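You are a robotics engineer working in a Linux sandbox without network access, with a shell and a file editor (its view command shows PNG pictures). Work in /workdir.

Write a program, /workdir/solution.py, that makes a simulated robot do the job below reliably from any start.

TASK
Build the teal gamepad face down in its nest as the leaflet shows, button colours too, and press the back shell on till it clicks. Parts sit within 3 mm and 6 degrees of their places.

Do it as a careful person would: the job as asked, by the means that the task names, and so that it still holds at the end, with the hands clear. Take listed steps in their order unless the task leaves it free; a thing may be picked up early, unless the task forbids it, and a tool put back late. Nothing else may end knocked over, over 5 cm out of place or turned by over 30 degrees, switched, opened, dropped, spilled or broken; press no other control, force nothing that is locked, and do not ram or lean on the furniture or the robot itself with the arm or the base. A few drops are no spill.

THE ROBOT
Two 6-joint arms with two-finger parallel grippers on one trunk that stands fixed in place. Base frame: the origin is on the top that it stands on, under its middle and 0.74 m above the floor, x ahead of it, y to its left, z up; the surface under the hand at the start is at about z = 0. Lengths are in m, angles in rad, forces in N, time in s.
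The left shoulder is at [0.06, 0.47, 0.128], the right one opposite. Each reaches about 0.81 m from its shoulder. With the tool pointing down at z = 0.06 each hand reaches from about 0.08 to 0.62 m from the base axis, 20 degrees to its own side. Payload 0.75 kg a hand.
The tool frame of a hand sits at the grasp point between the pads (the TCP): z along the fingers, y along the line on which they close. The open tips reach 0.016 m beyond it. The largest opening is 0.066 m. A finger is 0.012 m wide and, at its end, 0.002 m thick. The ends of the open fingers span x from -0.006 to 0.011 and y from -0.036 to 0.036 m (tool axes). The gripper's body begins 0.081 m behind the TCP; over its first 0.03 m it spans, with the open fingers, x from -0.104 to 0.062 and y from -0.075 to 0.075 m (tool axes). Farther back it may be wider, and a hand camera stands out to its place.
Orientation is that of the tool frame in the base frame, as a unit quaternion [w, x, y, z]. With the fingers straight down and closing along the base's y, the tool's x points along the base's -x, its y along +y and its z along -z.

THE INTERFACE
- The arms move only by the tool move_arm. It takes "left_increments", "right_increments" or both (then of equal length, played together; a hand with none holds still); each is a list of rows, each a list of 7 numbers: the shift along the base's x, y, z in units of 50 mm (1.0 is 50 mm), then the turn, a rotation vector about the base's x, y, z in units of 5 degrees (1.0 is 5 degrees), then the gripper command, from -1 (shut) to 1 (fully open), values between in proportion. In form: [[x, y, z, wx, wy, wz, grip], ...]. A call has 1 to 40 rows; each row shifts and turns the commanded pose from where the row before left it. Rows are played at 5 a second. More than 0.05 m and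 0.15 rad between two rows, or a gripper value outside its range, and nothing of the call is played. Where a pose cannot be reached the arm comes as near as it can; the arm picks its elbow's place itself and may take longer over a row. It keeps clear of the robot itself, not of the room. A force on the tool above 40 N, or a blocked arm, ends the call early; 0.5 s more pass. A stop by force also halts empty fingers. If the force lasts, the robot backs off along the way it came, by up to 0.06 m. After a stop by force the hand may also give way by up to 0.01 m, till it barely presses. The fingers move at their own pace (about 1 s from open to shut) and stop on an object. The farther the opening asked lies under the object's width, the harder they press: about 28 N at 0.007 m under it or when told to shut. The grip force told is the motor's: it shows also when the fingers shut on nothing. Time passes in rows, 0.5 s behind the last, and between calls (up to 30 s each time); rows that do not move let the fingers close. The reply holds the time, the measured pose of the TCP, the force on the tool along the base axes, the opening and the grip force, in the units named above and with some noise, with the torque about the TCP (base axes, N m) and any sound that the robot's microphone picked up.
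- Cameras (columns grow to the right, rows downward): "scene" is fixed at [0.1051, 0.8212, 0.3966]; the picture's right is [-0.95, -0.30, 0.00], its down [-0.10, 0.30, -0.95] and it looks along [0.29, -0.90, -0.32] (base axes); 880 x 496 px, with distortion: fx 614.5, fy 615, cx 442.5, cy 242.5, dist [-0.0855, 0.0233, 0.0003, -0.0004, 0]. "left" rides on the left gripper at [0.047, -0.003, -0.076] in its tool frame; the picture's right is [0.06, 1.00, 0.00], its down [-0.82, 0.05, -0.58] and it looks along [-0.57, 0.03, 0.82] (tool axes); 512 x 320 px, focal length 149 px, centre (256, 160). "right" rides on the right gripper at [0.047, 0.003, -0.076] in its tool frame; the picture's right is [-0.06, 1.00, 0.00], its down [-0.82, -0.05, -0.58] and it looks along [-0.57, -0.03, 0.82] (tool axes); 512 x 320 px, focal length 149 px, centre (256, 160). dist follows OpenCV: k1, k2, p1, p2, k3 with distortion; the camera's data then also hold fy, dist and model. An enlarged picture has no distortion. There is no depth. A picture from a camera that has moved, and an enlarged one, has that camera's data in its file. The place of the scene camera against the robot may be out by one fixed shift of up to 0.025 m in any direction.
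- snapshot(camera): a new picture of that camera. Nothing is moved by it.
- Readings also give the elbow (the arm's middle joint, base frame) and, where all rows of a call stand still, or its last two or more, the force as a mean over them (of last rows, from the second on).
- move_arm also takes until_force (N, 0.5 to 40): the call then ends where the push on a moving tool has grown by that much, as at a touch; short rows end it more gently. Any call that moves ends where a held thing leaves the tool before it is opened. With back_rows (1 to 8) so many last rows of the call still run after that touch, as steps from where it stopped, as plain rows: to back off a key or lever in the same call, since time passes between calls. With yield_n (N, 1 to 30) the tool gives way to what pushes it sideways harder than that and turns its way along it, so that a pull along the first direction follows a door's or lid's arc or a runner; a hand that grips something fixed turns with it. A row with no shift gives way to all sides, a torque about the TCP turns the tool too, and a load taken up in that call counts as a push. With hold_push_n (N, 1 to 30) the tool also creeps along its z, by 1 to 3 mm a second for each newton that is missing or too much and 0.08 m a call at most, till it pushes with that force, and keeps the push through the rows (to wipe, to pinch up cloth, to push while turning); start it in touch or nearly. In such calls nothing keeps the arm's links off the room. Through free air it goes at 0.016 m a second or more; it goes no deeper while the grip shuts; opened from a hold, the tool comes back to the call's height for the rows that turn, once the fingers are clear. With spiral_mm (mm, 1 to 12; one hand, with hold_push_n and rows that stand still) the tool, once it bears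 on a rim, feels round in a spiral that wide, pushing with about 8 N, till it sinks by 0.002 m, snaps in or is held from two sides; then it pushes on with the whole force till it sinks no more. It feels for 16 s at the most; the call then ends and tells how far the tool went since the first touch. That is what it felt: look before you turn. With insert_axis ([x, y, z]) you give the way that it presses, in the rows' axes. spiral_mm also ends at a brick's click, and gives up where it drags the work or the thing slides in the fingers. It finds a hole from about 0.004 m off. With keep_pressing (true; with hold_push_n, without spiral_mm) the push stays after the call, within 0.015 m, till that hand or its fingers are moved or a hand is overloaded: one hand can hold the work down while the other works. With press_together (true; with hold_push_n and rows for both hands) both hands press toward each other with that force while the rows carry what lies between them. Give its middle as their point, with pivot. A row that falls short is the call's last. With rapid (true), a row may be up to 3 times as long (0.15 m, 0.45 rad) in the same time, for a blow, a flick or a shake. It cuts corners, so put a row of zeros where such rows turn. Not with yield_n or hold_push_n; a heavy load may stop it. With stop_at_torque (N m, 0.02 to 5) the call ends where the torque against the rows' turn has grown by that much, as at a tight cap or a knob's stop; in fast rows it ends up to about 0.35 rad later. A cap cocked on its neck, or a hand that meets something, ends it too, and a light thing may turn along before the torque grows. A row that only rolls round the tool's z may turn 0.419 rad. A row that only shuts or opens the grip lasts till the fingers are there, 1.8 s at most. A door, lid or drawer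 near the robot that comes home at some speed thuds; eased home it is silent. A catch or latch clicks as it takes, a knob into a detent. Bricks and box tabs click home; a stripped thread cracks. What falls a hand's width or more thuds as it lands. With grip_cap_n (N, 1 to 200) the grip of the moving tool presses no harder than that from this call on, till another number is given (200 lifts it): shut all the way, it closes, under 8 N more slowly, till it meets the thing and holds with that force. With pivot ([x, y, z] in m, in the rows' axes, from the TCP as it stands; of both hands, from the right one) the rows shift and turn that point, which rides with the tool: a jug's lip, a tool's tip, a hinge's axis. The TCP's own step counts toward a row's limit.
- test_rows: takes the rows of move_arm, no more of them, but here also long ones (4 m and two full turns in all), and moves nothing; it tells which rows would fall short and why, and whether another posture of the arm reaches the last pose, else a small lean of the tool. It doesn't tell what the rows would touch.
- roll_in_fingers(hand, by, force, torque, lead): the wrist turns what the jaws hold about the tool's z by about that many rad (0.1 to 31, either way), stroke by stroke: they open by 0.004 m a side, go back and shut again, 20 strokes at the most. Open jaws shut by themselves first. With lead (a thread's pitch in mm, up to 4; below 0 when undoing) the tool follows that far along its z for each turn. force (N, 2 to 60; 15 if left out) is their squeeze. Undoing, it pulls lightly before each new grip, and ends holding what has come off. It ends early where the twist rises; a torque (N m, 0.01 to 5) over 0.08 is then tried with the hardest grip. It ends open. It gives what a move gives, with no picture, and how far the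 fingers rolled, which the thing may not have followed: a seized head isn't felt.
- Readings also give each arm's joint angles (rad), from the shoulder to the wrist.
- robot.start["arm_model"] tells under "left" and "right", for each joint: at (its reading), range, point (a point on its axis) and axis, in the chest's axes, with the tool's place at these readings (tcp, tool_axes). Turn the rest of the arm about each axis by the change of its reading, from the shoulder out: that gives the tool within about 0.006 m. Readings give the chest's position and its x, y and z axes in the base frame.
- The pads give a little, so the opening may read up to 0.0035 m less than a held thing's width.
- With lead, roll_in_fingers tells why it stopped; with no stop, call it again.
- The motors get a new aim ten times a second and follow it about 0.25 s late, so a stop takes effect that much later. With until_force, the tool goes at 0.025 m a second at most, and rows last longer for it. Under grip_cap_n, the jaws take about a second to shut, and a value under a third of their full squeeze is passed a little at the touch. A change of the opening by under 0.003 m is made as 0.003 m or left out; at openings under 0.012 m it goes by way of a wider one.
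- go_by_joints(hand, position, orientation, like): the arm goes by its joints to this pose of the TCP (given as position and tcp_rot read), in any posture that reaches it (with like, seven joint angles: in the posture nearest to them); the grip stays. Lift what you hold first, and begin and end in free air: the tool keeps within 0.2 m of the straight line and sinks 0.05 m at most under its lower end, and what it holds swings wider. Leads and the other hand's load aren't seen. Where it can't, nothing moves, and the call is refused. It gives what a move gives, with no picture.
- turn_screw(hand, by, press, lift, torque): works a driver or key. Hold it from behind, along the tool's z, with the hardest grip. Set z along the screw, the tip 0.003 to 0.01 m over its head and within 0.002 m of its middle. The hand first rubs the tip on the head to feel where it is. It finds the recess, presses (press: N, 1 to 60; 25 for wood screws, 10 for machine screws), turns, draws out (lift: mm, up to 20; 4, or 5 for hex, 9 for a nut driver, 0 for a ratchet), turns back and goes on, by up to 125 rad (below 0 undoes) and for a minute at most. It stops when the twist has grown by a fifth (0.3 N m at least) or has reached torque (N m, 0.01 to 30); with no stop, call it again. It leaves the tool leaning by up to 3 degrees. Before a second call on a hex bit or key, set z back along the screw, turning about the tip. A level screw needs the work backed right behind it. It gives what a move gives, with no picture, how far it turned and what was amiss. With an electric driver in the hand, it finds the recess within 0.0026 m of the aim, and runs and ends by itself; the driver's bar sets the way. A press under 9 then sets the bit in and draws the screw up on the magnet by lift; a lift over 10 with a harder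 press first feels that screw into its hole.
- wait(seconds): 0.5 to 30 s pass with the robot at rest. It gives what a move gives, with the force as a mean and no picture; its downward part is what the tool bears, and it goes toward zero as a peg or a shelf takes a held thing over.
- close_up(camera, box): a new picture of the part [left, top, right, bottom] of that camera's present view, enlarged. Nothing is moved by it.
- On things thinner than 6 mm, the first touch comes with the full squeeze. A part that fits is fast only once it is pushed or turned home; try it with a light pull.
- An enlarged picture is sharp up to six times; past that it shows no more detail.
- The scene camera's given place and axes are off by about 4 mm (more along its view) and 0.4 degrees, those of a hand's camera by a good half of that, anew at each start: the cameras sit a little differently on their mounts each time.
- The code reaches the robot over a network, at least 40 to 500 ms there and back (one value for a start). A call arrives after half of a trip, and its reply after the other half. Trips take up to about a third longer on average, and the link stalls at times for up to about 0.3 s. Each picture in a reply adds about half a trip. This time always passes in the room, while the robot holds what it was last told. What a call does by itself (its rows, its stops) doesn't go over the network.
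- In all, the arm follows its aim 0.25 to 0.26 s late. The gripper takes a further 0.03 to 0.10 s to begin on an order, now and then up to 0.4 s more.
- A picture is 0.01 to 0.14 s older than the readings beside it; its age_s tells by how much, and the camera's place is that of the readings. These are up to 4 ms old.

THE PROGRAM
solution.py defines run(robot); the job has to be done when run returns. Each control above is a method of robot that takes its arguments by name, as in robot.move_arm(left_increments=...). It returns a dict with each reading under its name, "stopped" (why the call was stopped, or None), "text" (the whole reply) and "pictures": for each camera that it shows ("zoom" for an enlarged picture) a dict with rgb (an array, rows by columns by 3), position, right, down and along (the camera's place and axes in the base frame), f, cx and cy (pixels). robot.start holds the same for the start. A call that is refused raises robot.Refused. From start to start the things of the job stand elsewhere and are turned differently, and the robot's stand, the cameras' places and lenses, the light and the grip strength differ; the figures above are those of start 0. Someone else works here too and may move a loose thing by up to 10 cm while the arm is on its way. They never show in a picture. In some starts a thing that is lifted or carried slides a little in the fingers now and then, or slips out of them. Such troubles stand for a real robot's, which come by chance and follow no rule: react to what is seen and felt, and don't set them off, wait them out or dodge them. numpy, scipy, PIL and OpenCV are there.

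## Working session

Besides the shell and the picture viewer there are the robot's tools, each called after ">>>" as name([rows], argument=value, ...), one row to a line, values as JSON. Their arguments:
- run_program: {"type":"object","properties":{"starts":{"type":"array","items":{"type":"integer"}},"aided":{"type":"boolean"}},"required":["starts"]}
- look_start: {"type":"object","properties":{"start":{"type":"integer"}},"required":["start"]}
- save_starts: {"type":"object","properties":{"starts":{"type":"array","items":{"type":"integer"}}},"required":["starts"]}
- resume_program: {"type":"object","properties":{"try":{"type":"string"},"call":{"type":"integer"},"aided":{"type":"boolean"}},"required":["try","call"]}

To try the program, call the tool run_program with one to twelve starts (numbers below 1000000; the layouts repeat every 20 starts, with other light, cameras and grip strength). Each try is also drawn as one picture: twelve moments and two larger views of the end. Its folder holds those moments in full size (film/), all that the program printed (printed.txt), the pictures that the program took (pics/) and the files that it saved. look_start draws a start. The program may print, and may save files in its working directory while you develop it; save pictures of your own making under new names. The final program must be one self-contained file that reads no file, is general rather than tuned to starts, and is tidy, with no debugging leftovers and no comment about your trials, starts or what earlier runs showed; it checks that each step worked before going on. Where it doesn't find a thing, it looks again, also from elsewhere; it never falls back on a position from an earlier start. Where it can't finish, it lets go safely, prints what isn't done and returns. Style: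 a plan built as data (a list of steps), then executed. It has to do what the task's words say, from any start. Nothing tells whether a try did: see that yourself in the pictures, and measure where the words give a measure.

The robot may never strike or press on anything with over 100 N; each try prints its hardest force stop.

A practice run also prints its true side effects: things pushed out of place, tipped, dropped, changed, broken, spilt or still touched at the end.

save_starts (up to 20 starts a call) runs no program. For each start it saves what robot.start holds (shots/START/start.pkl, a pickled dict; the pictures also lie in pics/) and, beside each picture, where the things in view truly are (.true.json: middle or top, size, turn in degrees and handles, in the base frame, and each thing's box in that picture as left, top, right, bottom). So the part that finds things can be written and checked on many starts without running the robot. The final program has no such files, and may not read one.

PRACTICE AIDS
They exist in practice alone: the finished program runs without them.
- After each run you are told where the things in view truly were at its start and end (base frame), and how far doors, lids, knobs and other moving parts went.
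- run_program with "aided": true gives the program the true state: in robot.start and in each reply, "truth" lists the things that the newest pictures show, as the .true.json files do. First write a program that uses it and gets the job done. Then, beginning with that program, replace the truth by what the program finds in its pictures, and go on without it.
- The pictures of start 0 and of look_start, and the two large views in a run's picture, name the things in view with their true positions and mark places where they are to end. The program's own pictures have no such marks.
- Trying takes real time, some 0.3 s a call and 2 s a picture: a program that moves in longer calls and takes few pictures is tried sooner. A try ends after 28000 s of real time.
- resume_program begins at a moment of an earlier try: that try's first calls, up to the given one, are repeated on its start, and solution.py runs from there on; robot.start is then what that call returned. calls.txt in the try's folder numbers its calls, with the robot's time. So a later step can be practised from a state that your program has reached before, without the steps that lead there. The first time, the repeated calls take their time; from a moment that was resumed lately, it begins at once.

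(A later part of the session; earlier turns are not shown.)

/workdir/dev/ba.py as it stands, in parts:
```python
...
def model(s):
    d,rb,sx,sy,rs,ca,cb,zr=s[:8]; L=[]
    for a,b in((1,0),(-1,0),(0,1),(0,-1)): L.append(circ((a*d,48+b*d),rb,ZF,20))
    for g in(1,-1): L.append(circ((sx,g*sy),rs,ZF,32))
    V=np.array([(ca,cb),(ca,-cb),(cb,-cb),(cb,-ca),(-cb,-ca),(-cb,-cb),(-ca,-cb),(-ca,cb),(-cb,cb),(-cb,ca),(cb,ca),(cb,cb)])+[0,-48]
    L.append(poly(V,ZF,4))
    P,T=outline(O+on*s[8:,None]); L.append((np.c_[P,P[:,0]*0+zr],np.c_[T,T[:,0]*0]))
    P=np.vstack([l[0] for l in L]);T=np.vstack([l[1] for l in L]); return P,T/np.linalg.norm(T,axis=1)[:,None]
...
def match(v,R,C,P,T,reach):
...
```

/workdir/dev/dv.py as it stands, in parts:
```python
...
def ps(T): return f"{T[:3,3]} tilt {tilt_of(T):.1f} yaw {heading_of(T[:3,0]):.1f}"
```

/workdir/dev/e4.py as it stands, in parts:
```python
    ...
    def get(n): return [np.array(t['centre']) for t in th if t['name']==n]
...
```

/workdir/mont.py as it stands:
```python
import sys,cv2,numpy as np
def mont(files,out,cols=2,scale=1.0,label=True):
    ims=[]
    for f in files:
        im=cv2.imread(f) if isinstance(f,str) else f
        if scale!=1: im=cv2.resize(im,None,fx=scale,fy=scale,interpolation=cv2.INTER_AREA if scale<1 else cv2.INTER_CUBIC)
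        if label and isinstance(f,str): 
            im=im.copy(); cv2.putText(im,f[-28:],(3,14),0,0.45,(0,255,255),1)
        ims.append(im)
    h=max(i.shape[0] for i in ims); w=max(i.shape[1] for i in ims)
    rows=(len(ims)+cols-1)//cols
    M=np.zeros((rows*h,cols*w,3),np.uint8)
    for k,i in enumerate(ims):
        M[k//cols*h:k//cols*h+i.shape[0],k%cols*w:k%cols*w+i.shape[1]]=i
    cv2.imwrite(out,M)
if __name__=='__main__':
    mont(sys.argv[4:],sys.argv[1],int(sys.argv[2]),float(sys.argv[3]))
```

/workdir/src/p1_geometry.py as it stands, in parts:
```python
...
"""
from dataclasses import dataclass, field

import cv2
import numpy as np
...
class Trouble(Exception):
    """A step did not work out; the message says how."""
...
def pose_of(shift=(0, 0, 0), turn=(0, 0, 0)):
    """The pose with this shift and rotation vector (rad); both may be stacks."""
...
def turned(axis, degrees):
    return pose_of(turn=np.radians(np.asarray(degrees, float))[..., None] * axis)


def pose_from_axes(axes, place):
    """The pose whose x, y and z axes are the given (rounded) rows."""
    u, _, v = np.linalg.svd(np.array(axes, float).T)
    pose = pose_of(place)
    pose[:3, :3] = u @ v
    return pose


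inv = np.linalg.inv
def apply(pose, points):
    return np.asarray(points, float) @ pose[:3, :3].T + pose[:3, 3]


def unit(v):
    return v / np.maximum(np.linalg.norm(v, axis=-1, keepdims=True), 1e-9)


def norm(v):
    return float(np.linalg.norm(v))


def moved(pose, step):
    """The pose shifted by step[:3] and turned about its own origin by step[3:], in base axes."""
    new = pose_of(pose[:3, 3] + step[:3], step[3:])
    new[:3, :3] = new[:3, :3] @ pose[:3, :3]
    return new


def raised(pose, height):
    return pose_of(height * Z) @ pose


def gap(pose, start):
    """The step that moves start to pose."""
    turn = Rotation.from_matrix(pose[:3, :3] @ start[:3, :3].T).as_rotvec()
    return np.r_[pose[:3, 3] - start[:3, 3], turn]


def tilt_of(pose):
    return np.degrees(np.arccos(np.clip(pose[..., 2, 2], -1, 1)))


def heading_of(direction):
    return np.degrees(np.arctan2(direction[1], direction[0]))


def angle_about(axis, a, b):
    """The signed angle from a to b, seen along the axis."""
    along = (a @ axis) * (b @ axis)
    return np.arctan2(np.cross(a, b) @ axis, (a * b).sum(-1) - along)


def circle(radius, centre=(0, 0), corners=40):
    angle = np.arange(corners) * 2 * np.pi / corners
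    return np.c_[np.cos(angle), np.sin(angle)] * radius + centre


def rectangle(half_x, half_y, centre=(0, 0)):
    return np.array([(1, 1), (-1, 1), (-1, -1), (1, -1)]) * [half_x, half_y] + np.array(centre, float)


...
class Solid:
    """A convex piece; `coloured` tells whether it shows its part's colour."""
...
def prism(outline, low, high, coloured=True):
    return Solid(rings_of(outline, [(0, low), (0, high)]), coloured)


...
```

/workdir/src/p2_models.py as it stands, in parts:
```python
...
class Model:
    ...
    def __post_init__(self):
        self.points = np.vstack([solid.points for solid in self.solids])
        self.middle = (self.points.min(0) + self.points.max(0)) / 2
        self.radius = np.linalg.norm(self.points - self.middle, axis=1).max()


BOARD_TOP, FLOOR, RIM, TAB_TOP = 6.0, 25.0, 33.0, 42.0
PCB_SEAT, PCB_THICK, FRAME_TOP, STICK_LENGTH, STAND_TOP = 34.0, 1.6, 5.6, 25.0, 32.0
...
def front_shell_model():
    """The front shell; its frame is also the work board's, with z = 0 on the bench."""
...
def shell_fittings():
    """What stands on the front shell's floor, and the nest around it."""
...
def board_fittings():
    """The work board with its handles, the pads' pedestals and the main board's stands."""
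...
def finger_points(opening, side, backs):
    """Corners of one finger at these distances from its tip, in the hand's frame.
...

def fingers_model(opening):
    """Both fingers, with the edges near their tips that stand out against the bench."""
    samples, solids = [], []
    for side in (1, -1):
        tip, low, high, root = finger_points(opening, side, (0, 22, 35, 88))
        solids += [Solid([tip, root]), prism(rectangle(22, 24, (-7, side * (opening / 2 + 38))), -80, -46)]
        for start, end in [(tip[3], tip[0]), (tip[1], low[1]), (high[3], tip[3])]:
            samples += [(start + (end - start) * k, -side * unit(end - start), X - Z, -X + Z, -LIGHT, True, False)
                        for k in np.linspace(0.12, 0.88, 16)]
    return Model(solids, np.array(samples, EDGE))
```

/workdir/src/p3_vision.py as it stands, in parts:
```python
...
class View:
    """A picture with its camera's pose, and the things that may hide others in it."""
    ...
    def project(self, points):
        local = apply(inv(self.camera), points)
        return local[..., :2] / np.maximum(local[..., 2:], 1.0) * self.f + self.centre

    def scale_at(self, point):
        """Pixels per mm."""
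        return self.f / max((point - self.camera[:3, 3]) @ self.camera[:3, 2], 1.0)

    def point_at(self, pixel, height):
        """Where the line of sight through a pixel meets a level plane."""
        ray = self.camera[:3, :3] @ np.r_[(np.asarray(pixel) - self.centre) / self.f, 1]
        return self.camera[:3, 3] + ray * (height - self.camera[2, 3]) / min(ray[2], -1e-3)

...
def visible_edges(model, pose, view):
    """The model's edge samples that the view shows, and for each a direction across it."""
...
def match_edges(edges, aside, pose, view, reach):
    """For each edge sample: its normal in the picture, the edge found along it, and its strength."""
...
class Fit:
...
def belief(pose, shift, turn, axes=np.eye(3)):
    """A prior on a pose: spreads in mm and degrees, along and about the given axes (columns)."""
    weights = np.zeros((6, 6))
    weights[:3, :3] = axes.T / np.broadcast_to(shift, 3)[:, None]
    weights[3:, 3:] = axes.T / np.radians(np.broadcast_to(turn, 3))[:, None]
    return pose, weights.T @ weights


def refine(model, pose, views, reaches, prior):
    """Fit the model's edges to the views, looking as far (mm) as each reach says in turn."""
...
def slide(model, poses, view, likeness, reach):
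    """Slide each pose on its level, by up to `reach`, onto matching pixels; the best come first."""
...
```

View /workdir/v/a.png

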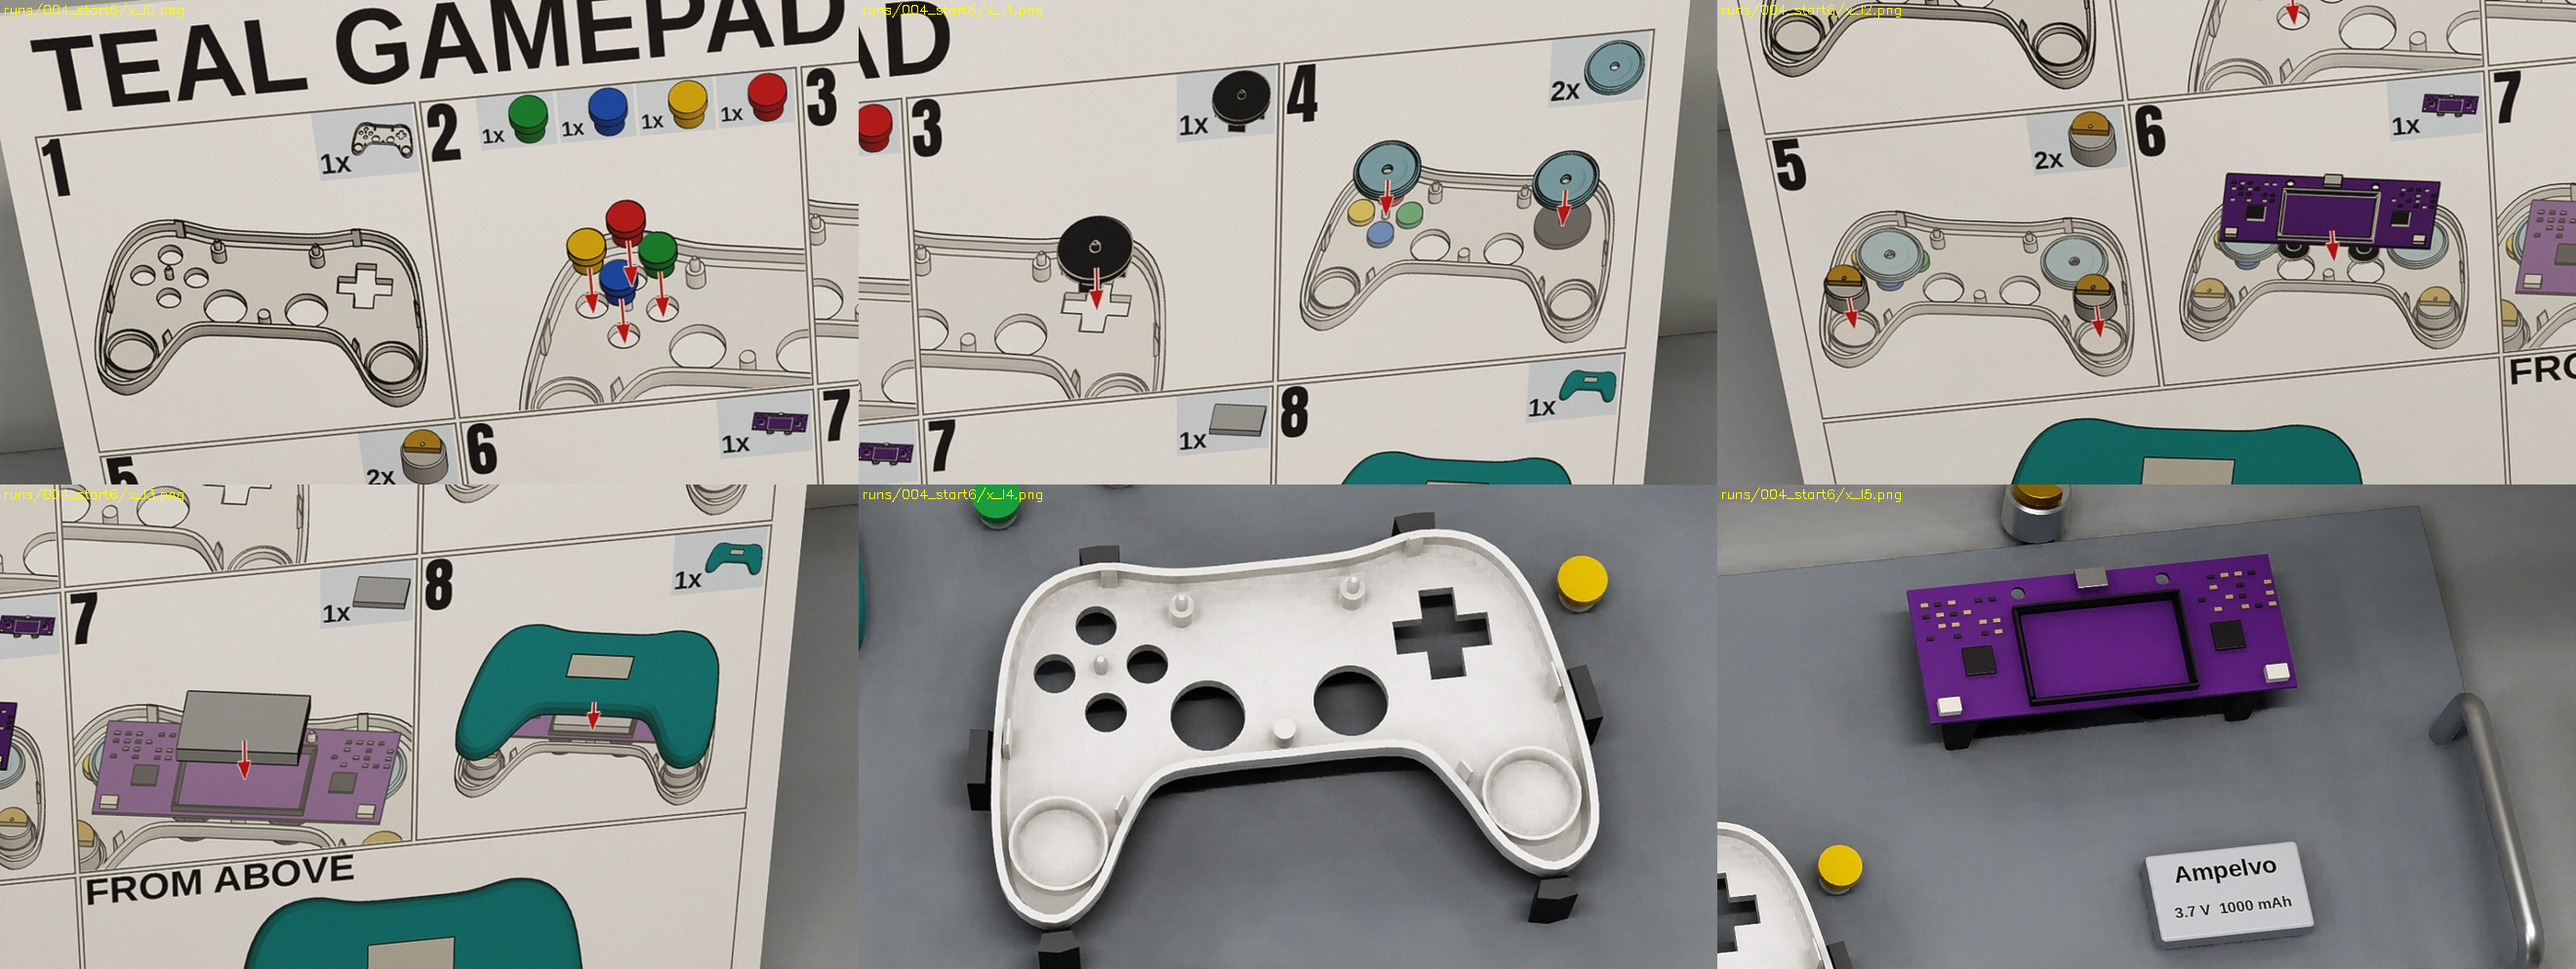

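```bash
cd /workdir; cat > src/p4_arms.py <<'E'


# --------------------------------------------------------------------------------- arms

JOINTS = [0, 1, 3, 4, 5, 6]         # the arm's six among the seven that are read
TIP = pose_of((4, 0, 15))           # the hand's frame in the tool's
DOWN = turned(Y, 180)
WIDEST = 66.0
LEAST_ELBOW = 0.52                  # rad; a straighter arm is hard to steer


def hand_pose(place, azimuth, lean):
    """Fingers down, turned about the vertical and leaning about their closing line (degrees)."""
    return pose_of(place) @ turned(Z, azimuth) @ DOWN @ turned(Y, lean)


class Chain:
    """Kinematics of a six-joint arm whose last three axes meet; takes stacks as well."""

    def __init__(self, model, chest):
        self.at, self.limits = (np.array(model[key])[JOINTS] for key in ("at", "range"))
        self.points = np.array(model["point"])[JOINTS] * 1000 + chest
        self.axes = unit(np.array(model["axis"])[JOINTS])
        self.rest = pose_from_axes(model["tool_axes"], np.array(model["tcp"]) * 1000 + chest) @ TIP
        self.shoulder = self.points[1]

    def turn(self, joint, by):
        return pose_of(turn=np.asarray(by)[..., None] * self.axes[joint])[..., :3, :3]

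    def forward(self, angles):
        pose = self.rest
        for k in reversed(range(6)):
            spin = pose_of(self.points[k], (angles[..., k] - self.at[k])[..., None] * self.axes[k])
            pose = spin @ pose_of(-self.points[k]) @ pose
        return pose

    def inverse(self, pose):
        """Joint angles with the elbow up; a pose out of reach gets a straight elbow."""
        axes, motion = self.axes, pose @ inv(self.rest)
        elbow, wrist = self.points[[2, 4]]
        upper, fore = elbow - self.shoulder, wrist - elbow
        target = motion[..., :3, :3] @ wrist + motion[..., :3, 3] - self.shoulder

        def hinge(joint, first, second, cosine):
            now = angle_about(axes[joint], first, second)
            return np.sign(now) * np.arccos(np.clip(cosine, -1, 1)) - now

        waist = angle_about(axes[0], upper + fore, target)
        cosine = ((target ** 2).sum(-1) - upper @ upper - fore @ fore) / (2 * norm(upper) * norm(fore))
        bend = hinge(2, upper, fore, cosine)
        in_plane = (self.turn(0, -waist) @ target[..., None])[..., 0]
        lift = angle_about(axes[1], upper + self.turn(2, bend) @ fore, in_plane)
        rest = self.turn(2, -bend) @ self.turn(1, -lift) @ self.turn(0, -waist) @ motion[..., :3, :3]
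        pitch = hinge(4, axes[3], axes[5], rest @ axes[5] @ axes[3])
        roll = angle_about(axes[3], self.turn(4, pitch) @ axes[5], rest @ axes[5])
        spin = angle_about(axes[5], axes[4], self.turn(4, -pitch) @ self.turn(3, -roll) @ rest @ axes[4])
        angles = np.stack([waist, lift, bend, roll, pitch, spin], -1) + self.at
        return (angles + np.pi) % (2 * np.pi) - np.pi

    def allows(self, angles):
        inside = (angles > self.limits[:, 0] + 0.1) & (angles < self.limits[:, 1] - 0.1)
        return inside.all(-1) & (angles[..., 2] > LEAST_ELBOW) & (angles[..., 4] > 0.35)

    def within_reach(self, poses):
        """The poses, each drawn toward the shoulder as far as the elbow needs."""
        poses = np.array(poses)
        for _ in range(60):
            far = self.inverse(poses)[..., 2] < LEAST_ELBOW - 0.04
            if not far.any():
                break
            poses[..., :3, 3] += 3 * far[..., None] * unit((self.shoulder - poses[..., :3, 3]) * (X + Y))
        return poses


def camera_pose(picture):
    return pose_from_axes([picture[key] for key in ("right", "down", "along")], np.array(picture["position"]) * 1000)


class Arm:
    """One arm with its gripper and camera. Poses are true poses of the hand's frame."""

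    def __init__(self, robot, side):
        self.robot, self.side = robot, side
        start = robot.start
        self.chain = Chain(start["arm_model"][side], np.array(start["chest position"]) * 1000)
        self.offsets = np.zeros(6)                  # true joint angles less the read ones
        self.friction = np.zeros(6)                 # how far each joint trails its aim
        self.way = np.zeros(6)                      # the sense in which each joint moved last
        self.grip = WIDEST
        self.load = None                            # (part, its pose in the hand)
        self.read(start)
        self.aim = self.angles
        self.picture = start["pictures"][side]
        self.told_mounts = [inv(self.chain.forward(self.angles)) @ camera_pose(self.picture)]
        self.mount = self.told_mounts[0]
        self.balance = np.ones(3)

    def read(self, reply):
        self.reply = reply
        tool = self.chain.forward(np.array(reply[f"{self.side}_joint angles"])[JOINTS]) @ inv(TIP)
        tool[:3, 3] = np.array(reply[f"{self.side}_position"]) * 1000
        self.angles = self.solve(tool @ TIP)
        self.opening = reply[f"{self.side}_gripper_width"] * 1000

    def solve(self, poses):
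        """Joint angles for the poses, with the rounding in the arm's model taken out."""
        first = self.chain.inverse(poses)
        return 2 * first - self.chain.inverse(self.chain.forward(first))

    @property
    def pose(self):
        return self.chain.forward(self.angles + self.offsets)

    def reaches(self, poses):
        return self.chain.allows(self.chain.inverse(poses) - self.offsets)

    def play(self, aims, rests=1, **options):
        """Send the motors' aims through these joint angles, and stay at the last for some rows."""
        tools = self.chain.forward(np.array([self.aim, *aims])) @ inv(TIP)
        grip = float(np.clip(2 * self.grip / WIDEST - 1, -1, 1))
        rows = []
        for before, after in zip(tools, tools[1:]):
            step = gap(after, before)
            count = int(max(norm(step[:3]) / 48, norm(step[3:]) / 0.145)) + 1
            rows += [(np.r_[step[:3] / 50, np.degrees(step[3:]) / 5] / count).tolist() + [grip]] * count
        rows += [[0.0] * 6 + [grip]] * rests
        lead = self.aim - self.angles
        for first in range(0, len(rows), 40):
            self.read(self.robot.move_arm(**{f"{self.side}_increments": rows[first:first + 40]}, **options))
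            if self.reply["stopped"]:
                self.aim = self.angles + lead
                return False
        self.aim = aims[-1] if len(aims) else self.aim
        return True

    def follow(self, path, rests=1):
        """Move through the poses, leading each joint by its friction."""
        aims, aim, last = [], self.aim, self.angles
        for angles in self.solve(np.array(path)) - self.offsets:
            step = np.where(abs(angles - last) > 0.0004, angles - last, 0)
            way = np.where(step != 0, np.sign(step), self.way)
            aim, last, self.way = aim + step + self.friction * (way - self.way), last + step, way
            aims.append(aim)
        if not self.play(aims, rests):
            raise Trouble(f"the {self.side} arm was stopped: {self.reply['stopped']}")

    def line(self, start, goal, pace):
        """Poses on a straight way, about `pace` apart; the wrist turns within its limits."""
        ends = self.chain.inverse(np.array([start, goal]))
        turn = max(abs(ends[1] - ends[0])[3:].max(), norm(gap(goal, start)[3:]))
        count = int(max(norm(goal[:3, 3] - start[:3, 3]), 280 * turn) / pace) + 1
        share = np.linspace(0, 1, count + 1)[1:, None]
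        poses = self.chain.forward(ends[0] + share * (ends[1] - ends[0]))
        poses[:, :3, 3] = start[:3, 3] + share * (goal[:3, 3] - start[:3, 3])
        return self.chain.within_reach(poses)

    def slide_to(self, goal, pace=8):
        self.follow(self.line(self.pose, goal, pace))

    def miss(self, goal):
        """How far the hand is from a pose; a degree counts as a millimetre."""
        step = gap(goal, self.pose)
        return max(norm(step[:3]), np.degrees(norm(step[3:])))

    def settle(self, goal, tolerance, tries=6):
        for _ in range(tries):
            if self.miss(goal) > tolerance:
                self.slide_to(goal)
        return self.miss(goal) <= tolerance

    def learn_friction(self):
        """Rock all joints a little to see how far each trails its aim."""
        middle, lags = self.aim, []
        for way in (1, -1):
            self.play([middle + way * size for size in (0.02, 0.035, 0.04)])
            lags.append(self.aim - self.angles)
        self.friction, self.way = np.clip((lags[0] - lags[1]) / 2, 0, 0.035), -np.ones(6)

    def set_grip(self, opening):
        """Open or shut the fingers and wait until they stand still."""
        self.grip = opening
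        for _ in range(4):
            before = self.opening
            self.play([], rests=2)
            if abs(self.opening - before) < 0.5 or abs(self.opening - opening) < 0.7:
                break

    def covers(self, hand):
        """What the hand itself puts before its camera."""
        things = [(fingers_model(round(self.opening)).solids, hand)]
        return things + ([(self.load[0].model.solids, hand @ self.load[1])] if self.load else [])

    def preview(self, hand):
        """The view that the camera would have from a pose of the hand, but for the picture."""
        return View(self.picture, hand @ self.mount, self.balance, self.covers(hand))

    def look(self, points):
        """A new view, enlarged around the points."""
        whole = self.preview(self.pose)
        pixels = np.clip(whole.project(points), 0, whole.size)
        low, high = pixels.min(0), pixels.max(0)
        half = np.clip(((high - low) / whole.size).max(), 1 / 6, 1) * whole.size / 2
        middle = np.clip((low + high) / 2, half, whole.size - half)
        box = np.r_[middle - half, middle + half].tolist()
        picture = self.robot.close_up(camera=self.side, box=box)["pictures"]["zoom"]
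        self.told_mounts.append(inv(self.chain.forward(self.angles)) @ camera_pose(picture))
        told = pose_from_axes(*(lambda mean: (mean[:3, :3].T, mean[:3, 3]))(np.median(self.told_mounts, 0)))
        self.angles = self.solve(camera_pose(picture) @ inv(told))
        return View(picture, self.pose @ self.mount, self.balance, self.covers(self.pose))
E
python3 - <<'E'
s=open('/workdir/src/p2_models.py').read()
s=s.replace("def fingers_model(","@lru_cache(None)\ndef fingers_model(")
open('/workdir/src/p2_models.py','w').write(s)
s=open('/workdir/src/p1_geometry.py').read()
s=s.replace("from dataclasses import dataclass, field\n","from dataclasses import dataclass, field\nfrom functools import lru_cache\n")
open('/workdir/src/p1_geometry.py','w').write(s)
E
cd dev; python3 - <<'E'
from dv import *
import time
for s in (0,5,13):
  st=pickle.load(open(f'../shots/{s}/start.pkl','rb'))
  class R: start=st
  for h in('left','right'):
    a=Arm(R,h); rng=np.random.default_rng(0)
    q=np.array([.8,.7,1,0,1.4,0])+rng.uniform(-1,1,(500,6))*[.6,.4,.5,.6,.6,3]
    t=time.time(); P=a.chain.forward(q); e=abs(a.chain.inverse(P)-q).max(); e2=abs(a.solve(P)-q).max()
    print(s,h,round(e,5),round(e2,7),round(time.time()-t,3),a.angles,a.mount[:3,3],ps(a.pose))
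E
```

```text
0 left 0.0011 3.8e-06 0.003 [ 0.89  0.2   1.21 -0.    1.74  0.88] [ 42.76  -3.49 -89.64] [316.91 150.64 242.23] tilt 179.4 yaw 179.8
0 right 0.00182 1.06e-05 0.003 [0.92 0.38 1.04 0.   1.74 0.92] [ 43.46   2.25 -90.48] [ 334.19 -104.86  217.03] tilt 179.3 yaw 180.0
5 left 0.00063 1.2e-06 0.003 [0.96 0.65 0.58 0.   1.93 0.96] [ 42.91  -3.21 -89.77] [347.08  52.29 215.53] tilt 179.1 yaw -180.0
5 right 0.00126 5e-06 0.003 [ 0.33 -0.06  1.41 -0.    1.81  0.33] [ 43.58   2.49 -90.63] [ 367.55 -362.09  284.94] tilt 179.3 yaw -180.0
13 left 0.00058 1.1e-06 0.004 [0.87 0.09 1.21 0.   1.85 0.87] [ 43.26  -3.68 -89.78] [298.79 184.2  285.03] tilt 179.4 yaw -180.0
13 right 0.00185 1.07e-05 0.004 [ 1.05  0.26  1.06 -0.    1.84  1.04] [ 43.82   2.77 -90.62] [ 267.03 -103.55  263.32] tilt 179.4 yaw -179.8
```

```bash
cd /workdir; cat > src/p5_planning.py <<'E'


# ----------------------------------------------------------------------------- planning

def grid(xs, ys, z=0.0):
    return np.array([(x, y, z) for x in xs for y in ys], float)


@lru_cache(None)
def hand_points(opening):
    """Points on the fingers, and on the underside of the rest of the hand."""
    backs = (0, 1, 2, 3.5, 5, 7, 9, 12, 15, 19, 24, 30, 37, 45)
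    rings = np.concatenate([finger_points(opening, side, backs) for side in (1, -1)])
    fingers = [rings + share * (np.roll(rings, 1, 1) - rings) for share in np.arange(6) / 6]
    span = opening / 2 + 62
    body = [grid(np.linspace(-29, 15, 4), np.linspace(-span, span, 15), -48),
            grid(np.linspace(-45, 60, 9), np.linspace(-85, 85, 14), -94),
            grid(np.linspace(-122, -45, 7), np.linspace(-45, 45, 8), -112),
            grid(np.linspace(38, 60, 3), np.linspace(-20, 20, 4), -86),
            np.c_[circle(55, corners=12), np.full(12, -200)]]
    return np.reshape(fingers, (-1, 3)), np.vstack(body)


class Terrain:
    """The height of everything on the bench, on a 1 mm grid, also widened by each margin."""
    CORNER, SHAPE, WIDEST_MARGIN = np.array([-80, -620]), (880, 1240), 12

    def __init__(self, things):
        heights = np.zeros(self.SHAPE, np.float32)
        for solids, pose in things:
            back = inv(pose)
            for solid in solids:
                cells = self.cells(apply(pose, solid.points))
                rows, columns = np.mgrid[tuple(map(slice, cells.min(0), cells.max(0) + 1))]
                above = np.stack([rows + self.CORNER[0], columns + self.CORNER[1], 0 * rows + 1000], -1)
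                enter, leave = solid.span(apply(back, above), -back[:3, 2])
                heights[rows, columns] = np.maximum(heights[rows, columns], np.where(enter < leave, 1000 - enter, 0))
        self.maps = [heights]
        for margin in range(self.WIDEST_MARGIN):
            shape = cv2.MORPH_CROSS if margin % 2 else cv2.MORPH_RECT
            self.maps.append(cv2.dilate(self.maps[-1], cv2.getStructuringElement(shape, (3, 3))))

    def cells(self, points):
        return np.clip(np.round(points[..., :2] - self.CORNER), 0, np.array(self.SHAPE) - 1).astype(int)

    def height(self, points, margin=0):
        cells = self.cells(points)
        return self.maps[margin][cells[..., 0], cells[..., 1]]

    def room(self, poses, points, headroom):
        """For each pose, the margin by which its points clear everything; -1 if they don't."""
        placed = points @ poses[..., :3, :3].swapaxes(-1, -2) + poses[..., None, :3, 3]
        cells = self.cells(placed)
        flat = cells[..., 0] * self.SHAPE[1] + cells[..., 1]
        return sum((placed[..., 2] > heights.take(flat) + min(margin, headroom) * 0.5).all(-1)
                   for margin, heights in enumerate(self.maps)) - 1

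    def clearance(self, hands, opening):
        fingers, body = hand_points(round(opening))
        return np.minimum(self.room(hands, fingers, 1), 2 * self.room(hands, body, 12) - 12)


def choose_route(arm, goal, terrain):
    """Poses that take the hand, and what it holds, up, across and down to the goal."""
    start = arm.pose
    best = None
    for height in (0, 50, 75, 100, 130, 165, 200):
        tops = [arm.chain.within_reach(raised(end, max(0, height - end[2, 3]))) for end in (start, goal)]
        stops = [start, *tops, goal]
        legs = [(a, b) for a, b in zip(stops, stops[1:]) if norm(gap(a, b) * [1, 1, 1, 99, 99, 99]) > 1] or [(start, goal)]
        across = arm.line(*tops, 6)
        room = terrain.clearance(across, max(arm.grip, arm.opening))
        room = np.minimum(room, terrain.room(across, hand_points(round(arm.opening))[0], 12))
        if arm.load:
            part, held = arm.load
            room = np.minimum(room, terrain.room(across, apply(held, part.model.surface), 12))
        if best is None or room.min() > best[0]:
            best = room.min(), legs
        if room.min() >= 10:
            break
    if best[0] < 2:
        raise Trouble(f"no free way for the {arm.side} hand")
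    return np.concatenate([arm.line(a, b, 30) for a, b in best[1]])


def choose_viewpoint(arm, point, distance, terrain, slant=25, bearing=None):
    """A pose from which the camera sees the point from this far, and its cost.

    The line of sight should be `slant` degrees off the vertical and, if given, run along `bearing`.
    """
    azimuth, lean, aside = (a.ravel() for a in np.meshgrid(np.arange(-180, 180, 15), np.arange(-35, 26, 5), (6, 13, 20)))
    hands = hand_pose((0, 0, 0), azimuth, lean)
    sights = -(hands @ turned(Y, -aside))[:, :3, 2]
    hands[:, :3, 3] = point + distance * sights - hands[:, :3, :3] @ arm.mount[:3, 3]
    angles = arm.chain.inverse(hands) - arm.offsets
    cost = abs(aside - lean - slant) / 12 + abs(aside - 13) / 20 + abs(lean) / 60
    cost += (abs(angles - arm.angles) * [1, 1, 0.5, 0.4, 0.4, 0.4]).sum(1)
    if bearing is not None:
        cost += abs((azimuth - bearing + 180) % 360 - 180) / 25
    line = point + sights[:, None] * np.arange(10, 70, 4)[:, None]
    cost += 3 * (line[..., 2] < terrain.height(line, 4)).any(1)
    usable = np.flatnonzero(arm.chain.allows(angles))
    usable = usable[terrain.clearance(hands[usable], arm.grip) >= 10]
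    if not len(usable):
        return None, np.inf
    best = usable[cost[usable].argmin()]
    return hands[best], cost[best]


def fit_arms(arms, sightings, shell):
    """Find each arm's joint offsets from views of the front shell; gives the shell's pose.

    A sighting is an arm, its read joint angles and the shell's pose as its camera saw it.
    """
    floor = pose_of(FLOOR * Z)
    spreads = np.r_[0.25, 0.25, 0.5, np.radians([0.25, 0.25, 0.1])]
    expected = np.r_[300, 300, 0.2, np.tile([0.02] * 6 + [0.004] * 3, len(arms))]

    def unpack(values):
        own = values[3:].reshape(-1, 9)
        return (moved(shell, np.r_[values[:2], 0, 0, 0, values[2]]),
                {arm: (mine[:6], pose_of(turn=mine[6:]) @ arm.mount) for arm, mine in zip(arms, own)})

    def misses(values):
        place, settings = unpack(values)
        seen = [arm.chain.forward(angles + settings[arm][0]) @ settings[arm][1] @ pose for arm, angles, pose in sightings]
        return np.concatenate([gap(pose @ floor, place @ floor) / spreads for pose in seen] + [values / expected])

    place, settings = unpack(least_squares(misses, 0 * expected, x_scale=expected, loss="soft_l1", f_scale=3).x)
    for arm in arms:
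        arm.offsets, arm.mount = settings[arm]
    return place
E
python3 - <<'E'
s=open('/workdir/src/p2_models.py').read()
s=s.replace("""        self.radius = np.linalg.norm(self.points - self.middle, axis=1).max()
""","""        self.radius = np.linalg.norm(self.points - self.middle, axis=1).max()
        self.box = self.points[ConvexHull(self.points).vertices]
        self.surface = np.vstack([self.points, self.edges["at"][::4]])
""")
open('/workdir/src/p2_models.py','w').write(s)
s=open('/workdir/src/p3_vision.py').read()
s+='''

def blobs(likeness, least=4):
    """The middles (pixels) and areas of the patches that match."""
    _, _, stats, middles = cv2.connectedComponentsWithStats((likeness > 0).astype(np.uint8))
    return [(middle + 0.5, area) for middle, area in zip(middles[1:], stats[1:, cv2.CC_STAT_AREA]) if area >= least]


def find_shell(model, view):
    """The best fit of the front shell anywhere in a view, in whatever way it is turned."""
    likeness = view.likeness(model.colour)
    best = Fit(np.eye(4))
    for pixel, area in blobs(likeness, 300):
        place = view.point_at(pixel, FLOOR)
        if 3000 < area / view.scale_at(place) ** 2 < 20000:
            poses = pose_of(place * (X + Y)) @ turned(Z, np.arange(0, 360, 6)) @ pose_of(15 * X)
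            for pose in slide(model, poses, view, likeness, 25)[:2]:
                fit = refine(model, pose, [view], (6, 4, 3, 2, 1, 0.6), belief(pose @ pose_of(), 20, 5))
                best = max(best, fit, key=lambda fit: fit.quality)
    return best
'''
open('/workdir/src/p3_vision.py','w').write(s)
E
cd dev; python3 - <<'E'
from dv import *
import time
M=front_shell_model(); ims=[]
for s in range(20):
  st=pickle.load(open(f'../shots/{s}/start.pkl','rb'))
  class R: start=st
  for h in('left','right'):
    a=Arm(R,h); v=a.preview(a.pose); t=time.time(); f=find_shell(M,v)
    print(s,h[0],round(f.quality,2),f.count,ps(f.pose),round(time.time()-t,1),end=' | ' if h=='left' else '\n')
E
```

```text
0 l 0.99 432 [332.84  34.58   8.49] tilt 3.4 yaw -0.8 0.1 | 0 r 0.9 432 [357.81  28.07  -2.47] tilt 3.6 yaw -1.8 0.1
1 l 0.92 432 [337.96 -37.16   0.34] tilt 2.3 yaw -1.0 0.1 | 1 r 0.79 432 [351.86 -45.63  10.01] tilt 4.0 yaw 1.4 0.2
2 l 0.85 375 [ 303.43 -108.53    9.49] tilt 1.7 yaw 1.3 0.2 | 2 r 0.3 210 [343.42 -86.72   4.73] tilt 5.2 yaw -4.5 0.2
3 l 0.94 432 [346.32 -64.96  11.08] tilt 2.5 yaw 1.3 0.1 | 3 r 0.85 432 [342.7  -51.12   3.2 ] tilt 3.3 yaw 6.1 0.2
4 l 0.56 409 [345.99 -10.56  27.22] tilt 6.6 yaw 3.3 0.1 | 4 r 0.93 432 [370.83 -12.33  -4.58] tilt 6.1 yaw -0.6 0.1
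5 l 0.94 432 [ 349.19 -111.6     7.5 ] tilt 2.0 yaw -0.2 0.2 | 5 r 0.7 432 [ 349.68 -107.33    8.91] tilt 1.2 yaw 0.2 0.3
6 l 0.79 432 [312.67   2.15   3.85] tilt 3.4 yaw -0.1 0.1 | 6 r 0.99 367 [290.98  -9.52   6.36] tilt 1.9 yaw 1.4 0.1
7 l 0.72 432 [349.26 -54.26   8.97] tilt 1.1 yaw 1.3 0.1 | 7 r 0.83 429 [358.76 -52.62   1.85] tilt 2.1 yaw -2.6 0.2
8 l 0.73 432 [332.56  11.64  -2.04] tilt 2.3 yaw -6.3 0.1 | 8 r 0.83 407 [360.63   6.85   9.65] tilt 5.0 yaw -2.0 0.2
9 l 0.95 432 [347.95 -60.43   8.86] tilt 1.8 yaw -1.2 0.1 | 9 r 0.89 432 [357.63 -52.79   1.22] tilt 4.1 yaw 2.4 0.3
10 l 0.97 432 [348.27 -38.61  -0.77] tilt 2.3 yaw -2.4 0.1 | 10 r 0.94 432 [332.77 -49.41  13.1 ] tilt 1.6 yaw 1.1 0.2
11 l 0.69 432 [348.36 -64.68  17.8 ] tilt 5.5 yaw 1.8 0.2 | 11 r 0.85 432 [343.91 -47.77   7.4 ] tilt 1.4 yaw 2.2 0.3
12 l 0.89 432 [355.71 -61.34  12.12] tilt 2.8 yaw 0.8 0.1 | 12 r 0.98 432 [348.51 -48.08   5.35] tilt 1.4 yaw -0.9 0.1
13 l 0.66 432 [320.8   54.95   5.31] tilt 5.7 yaw -0.4 0.1 | 13 r 0.87 432 [311.21  37.59  -1.33] tilt 3.0 yaw -2.2 0.2
14 l 0.88 432 [296.45 -31.31  -1.1 ] tilt 1.9 yaw -0.5 0.1 | 14 r 1.0 377 [287.79 -52.48   4.54] tilt 3.8 yaw 0.7 0.1
15 l 0.62 416 [312.78 -95.58   5.79] tilt 2.1 yaw 1.0 0.1 | 15 r 0.91 432 [297.64 -90.44   9.57] tilt 1.8 yaw -1.3 0.1
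16 l 0.77 388 [355.58 -98.82   3.07] tilt 2.6 yaw 0.1 0.2 | 16 r 0.95 432 [ 322.7  -100.08   11.33] tilt 4.0 yaw 1.4 0.2
17 l 0.99 432 [334.19 -88.9    2.55] tilt 6.8 yaw 2.6 0.1 | 17 r 0.86 428 [348.3  -99.27   5.92] tilt 1.8 yaw -1.2 0.2
18 l 0.99 432 [355.75 -58.37  10.84] tilt 1.6 yaw 2.1 0.1 | 18 r 0.88 432 [350.93 -51.17   8.46] tilt 0.8 yaw -3.7 0.1
19 l 0.85 382 [303.93 -95.14   4.72] tilt 0.8 yaw -0.7 0.1 | 19 r 0.98 432 [299.2  -99.83   1.53] tilt 1.5 yaw 1.8 0.1
```

```bash
cd /workdir; cat > src/p6_job.py <<'E'


# ---------------------------------------------------------------------------------- job

class Builder:
    """Knows what is on the bench, and does the steps of the plan."""

    def __init__(self, robot):
        self.robot = robot
        self.arms = [Arm(robot, side) for side in ("left", "right")]
        self.shell_model, self.fittings = front_shell_model(), shell_fittings() + board_fittings()
        self.shell = None           # the pose of the front shell and its work board
        self.leaflet = None
        self.parts = []
        self.parked = set()

    def terrain(self, without=None):
        """The bench as far as it is known; what isn't known yet is given a wide berth."""
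        things = [([prism(circle(60, corners=12), 0, 600)], np.eye(4))]
        if self.shell is None:
            return Terrain(things + [([prism(rectangle(400, 600, (400, 0)), 0, 90)], np.eye(4))])
        things.append((self.shell_model.solids + self.fittings, self.shell))
        things.append(([Solid(np.vstack([grid((135, 400), (-350, 350)), grid((235, 400), (-350, 350), 270)]))], self.shell))
        things.append(([prism(rectangle(400, 600), 0, 45)], self.shell))
        return Terrain(things)

    def travel(self, arm, goal, terrain=None):
        """Move a hand to a pose by a free way, with the other one parked."""
        for other in self.arms:
            if other is not arm:
                self.park(other)
        self.parked.discard(arm)
        arm.follow(choose_route(arm, goal, terrain or self.terrain()))

    def park(self, arm):
        if arm not in self.parked:
            side = np.sign(arm.chain.shoulder[1])
            arm.follow(choose_route(arm, hand_pose((260, 370 * side, 190), -20 * side, 0), self.terrain()))
            self.parked.add(arm)

    def calibrate(self):
        """Measure each arm's friction, camera mount and joint offsets on the front shell."""
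        sightings = []
        for arm in self.arms:
            side = np.sign(arm.chain.shoulder[1])
            for x, y in ((270, 70), (220, 0), (330, 130), (180, 150)):
                self.travel(arm, hand_pose((x, y * side, 190), -25 * side, -10))
                if not arm.friction.any():
                    arm.learn_friction()
                view = arm.look(grid((0, 600), (-600, 600)))
                fit = find_shell(self.shell_model, view)
                if fit.quality > 0.55 and self.measure_fingers(arm):
                    break
            else:
                raise Trouble(f"the {arm.side} camera does not find the front shell")
            if self.shell is None:
                self.shell = pose_of(fit.pose[:3, 3] * (X + Y)) @ turned(Z, heading_of(fit.pose[:3, 0]))
            pose, count = fit.pose, 0
            for distance, slant, bearing in [(0, 0, 0), (210, 30, -50), (190, 35, 20), (190, 25, -120), (170, 40, -70),
                                             (230, 30, -20), (230, 30, -90)]:
                if distance:
                    hand, _ = choose_viewpoint(arm, apply(self.shell, (-22, 0, RIM)), distance, self.terrain(), slant, bearing * side)
                    self.travel(arm, hand)
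                view = arm.look(apply(pose @ pose_of(-20 * X), grid((-65, 65), (-95, 95), RIM)))
                fit = refine(self.shell_model, pose, [view], (6, 4, 2, 1, 0.6, 0.4), belief(pose, 10, 3))
                if fit.quality > 0.6:
                    sightings.append((arm, arm.angles, inv(view.camera) @ fit.pose))
                    pose = self.shell = fit_arms(self.arms, sightings, self.shell)
                    count += 1
                if count == 5:
                    break
            if count < 3:
                raise Trouble(f"the {arm.side} arm could not be calibrated")

    def measure_fingers(self, arm):
        """Find where the camera sits against the fingertips."""
        views = []
        for opening in (54, 36):
            arm.set_grip(opening)
            view = arm.look(apply(arm.pose, grid((-16, 12), (-opening / 2 - 14, opening / 2 + 14))))
            view.camera, view.covers, view.rgb = arm.mount, [], 16 * np.sqrt(view.rgb)
            views.append(refine(fingers_model(arm.opening), np.eye(4), [view], (6, 4, 2, 1, 0.5, 0.5), belief(np.eye(4), 3, 0.2)))
        good = [gap(fit.pose, np.eye(4)) for fit in views if fit.quality > 0.75]
        if good:
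            arm.mount = inv(moved(np.eye(4), np.mean(good, 0))) @ arm.mount
        return bool(good)
E
cat > dev/wrap.py <<'E'


# ===== dev wrapper =====
import pickle, time, traceback, sys, os
np.set_printoptions(precision=2, suppress=True, linewidth=200)
LOG = []; DBG = []; SAVE = True
def ps(T): return f"{T[:3,3].round(1)} tilt {tilt_of(T):.1f} yaw {heading_of(T[:3,0]):.1f}"
def pack(r):
    r = dict(r)
    if r.get('pictures'):
        r['pictures'] = {k: {**p, 'rgb': cv2.imencode('.png', p['rgb'], [cv2.IMWRITE_PNG_COMPRESSION, 1])[1]} for k, p in r['pictures'].items()}
    return r
def unpack_reply(r):
    r = dict(r)
    if r.get('pictures'):
        r['pictures'] = {k: {**p, 'rgb': cv2.imdecode(p['rgb'], 1)} for k, p in r['pictures'].items()}
    return r
class Logged:
    def __init__(s, robot): s.r = robot; s.start = robot.start; s.Refused = robot.Refused; s.t = 0
    def __getattr__(s, name):
        if name.startswith('__'): raise AttributeError(name)
        def call(**k):
            r = getattr(s.r, name)(**k); LOG.append((name, k, pack(r))); s.t = r.get('time_s', s.t)
            if r.get('stopped'): say('STOPPED', r['stopped'])
            for key in r:
                if 'sound' in key and r[key]: say('SOUND', key, r[key])
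            return r
        return call
    def __reduce__(s): return (str, ('robot',))
ROBOT = None
def say(*a): print(f"[{len(LOG)} {ROBOT.t if ROBOT else 0:.0f}s]", *a)
def draw(view, items, s=1, gam=0.7, text=''):
    im = (255*np.clip(view.rgb[..., ::-1]/255, 0, 1)**gam).astype(np.uint8); im = cv2.resize(im, None, fx=s, fy=s, interpolation=cv2.INTER_CUBIC)
    for model, pose in items:
        if isinstance(model, list):
            for so in model:
                h = cv2.convexHull(np.round(np.clip(view.project(apply(pose, so.points))*s-0.5, -4000, 4000)*8).astype(np.int32)); cv2.polylines(im, [h], True, (0, 200, 255), 1, cv2.LINE_AA, 3)
            continue
        e, a = visible_edges(model, pose, view)
        if len(e) == 0: continue
        sc = view.scale_at(apply(pose, model.middle))
        n, t, st = match_edges(e, a, pose, view, max(2, .4*sc)); uv = view.project(apply(pose, e['at'])); miss = abs(((t-uv)*n).sum(1))
        for p, m, w in zip(uv, miss, st): cv2.circle(im, tuple(np.round((p*s-0.5)*8).astype(int)), 6, (0, 255, 0) if m < max(.8, .2*sc) and w > 0.3 else (255, 0, 255), -1, cv2.LINE_AA, 3)
    cv2.putText(im, text, (3, 14), 0, 0.45, (0, 255, 255), 1)
    return im
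_look = Arm.look
VIEWS = {}
def look(self, *a, **k):
    v = _look(self, *a, **k); v.call = len(LOG); v.arm = self.side; v.angles = self.angles
    return v
Arm.look = look
_refine = refine
def refine(model, pose, views, *a, **k):
    f = _refine(model, pose, views, *a, **k)
    for v in views:
        if hasattr(v, 'call'):
            key = (v.call, id(model))
            if key not in VIEWS or VIEWS[key][0] < f.quality + 0.1:
                VIEWS[key] = (f.quality, cv2.imencode('.jpg', draw(v, [(model, f.pose)], text=f"{v.call} {v.arm[0]} q{f.quality:.2f} n{f.count} {ps(f.pose)}"), [1, 88])[1])
    return f
_run = globals().get('run')
def run(robot):
    global ROBOT
    t = time.time(); ROBOT = Logged(robot)
    try: globals().get('experiment', _run)(ROBOT)
    except Exception: traceback.print_exc(file=sys.stdout)
    finally:
        if SAVE: pickle.dump(dict(start=pack(robot.start), log=LOG), open('log.pkl', 'wb'))
        os.makedirs('dbg', exist_ok=True); seen = {}
        for (c, _), (q, b) in VIEWS.items():
            seen[c] = seen.get(c, -1)+1; open(f'dbg/{c:04d}_{seen[c]}.jpg', 'wb').write(b.tobytes())
        say('real', round(time.time()-t), 'cpu', round(time.process_time()))
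E
cat > dev/build.sh <<'E'
#!/bin/bash
# build.sh [experiment.py]  -> dev solution ; build.sh final -> clean solution
cd /workdir
if [ "$1" = final ]; then cat src/p*.py > solution.py; else cat src/p*.py dev/wrap.py $1 > solution.py; fi
python3 -m py_compile solution.py && rm -rf __pycache__
E
chmod +x dev/build.sh
cat > dev/replay.py <<'E'
"""replay.py RUN [experiment.py]: run the present sources against a logged try"""
import glob,pickle,sys,os
run_dir=os.path.abspath(sys.argv[1]) if __name__=='__main__' else None
for _f in sorted(glob.glob('/workdir/src/p*.py'))+['/workdir/dev/wrap.py']+([os.path.abspath(a) for a in sys.argv[2:]] if __name__=='__main__' else []): exec(compile(open(_f).read(),_f,'exec'))
class Replay:
    class Refused(Exception): pass
    def __init__(s,d):
        L=pickle.load(open(d+'/log.pkl','rb')); s.start=unpack_reply(L['start']); s.log=L['log']; s.i=0
    def __getattr__(s,name):
        def call(**k):
            if s.i>=len(s.log) or s.log[s.i][0]!=name: raise SystemExit(f'replay diverges at {s.i+1}: {name}')
            s.i+=1; return unpack_reply(s.log[s.i-1][2])
        return call
if __name__=='__main__':
    SAVE=False; os.makedirs('/tmp/rp',exist_ok=True); os.chdir('/tmp/rp'); os.system('rm -rf dbg'); run(Replay(run_dir))
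E
cat > dev/x1.py <<'E'

def experiment(robot):
    B = Builder(robot); B.calibrate(); keep = []
    say('shell', ps(B.shell))
    for a in B.arms: say(a.side, 'off', a.offsets*1e3, 'fr', a.friction*1e3, 'mount', a.mount[:3,3])
    T = B.terrain()
    def shot(arm, pt, d, r, tag, **k):
        hand, c = choose_viewpoint(arm, pt, d, T, **k)
        if hand is None: say('no viewpoint', pt); return
        B.travel(arm, hand, T); e = gap(hand, arm.pose)
        v = arm.look(pt + grid((-r, r), (-r, r))); keep.append((tag, len(LOG), v.camera, arm.pose, arm.opening, arm.side))
        say(tag, pt, 'cost', round(c, 1), 'land', e*[1,1,1,57,57,57])
    for arm, ys in ((B.arms[1], (-280, -140, 0)), (B.arms[0], (0, 140, 280))):
        for k, y in enumerate(ys):
            for x in (-150, -10, 120)[::1 if k % 2 == 0 else -1]:
                shot(arm, apply(B.shell, (x, y, 10)), 240, 80, 'survey')
        side = 1 if arm.side == 'left' else -1
        for y in (60, -40):
            B.travel(arm, hand_pose((B.shell[0,3]+20, B.shell[1,3]+y*side+60*side, 190), 0, -30), T)
            for pts in (grid((0, 2000), (-2000, 2000)), apply(B.shell, np.vstack([grid((160,), (-260, 260)), grid((330,), (-260, 260), 270)]))):
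                v = arm.look(pts); keep.append(('leaflet', len(LOG), v.camera, arm.pose, arm.opening, arm.side))
        rng = np.random.default_rng(1)
        for k in range(4):
            goal = hand_pose(apply(B.shell, (0, 40*side, 70)) + rng.uniform(-1, 1, 3)*[30, 20, 8], rng.uniform(-90, 0)*side, -12)
            if not arm.reaches(goal): continue
            B.travel(arm, goal, Terrain([])); errs = [arm.miss(goal)]
            for i in range(6):
                if errs[-1] < 0.25: break
                arm.slide_to(goal); errs.append(arm.miss(goal))
                if k == 0: say((arm.solve(goal)-arm.offsets-arm.angles)*1e3, arm.way)
            g2 = raised(goal, -10); arm.slide_to(g2, 4)
            say('settle', np.array(errs), 'descent', gap(g2, arm.pose)*[1,1,1,57,57,57])
    pickle.dump(dict(keep=keep, shell=B.shell), open('keep.pkl', 'wb'))
E
dev/build.sh dev/x1.py
```

```text
(no output)
```

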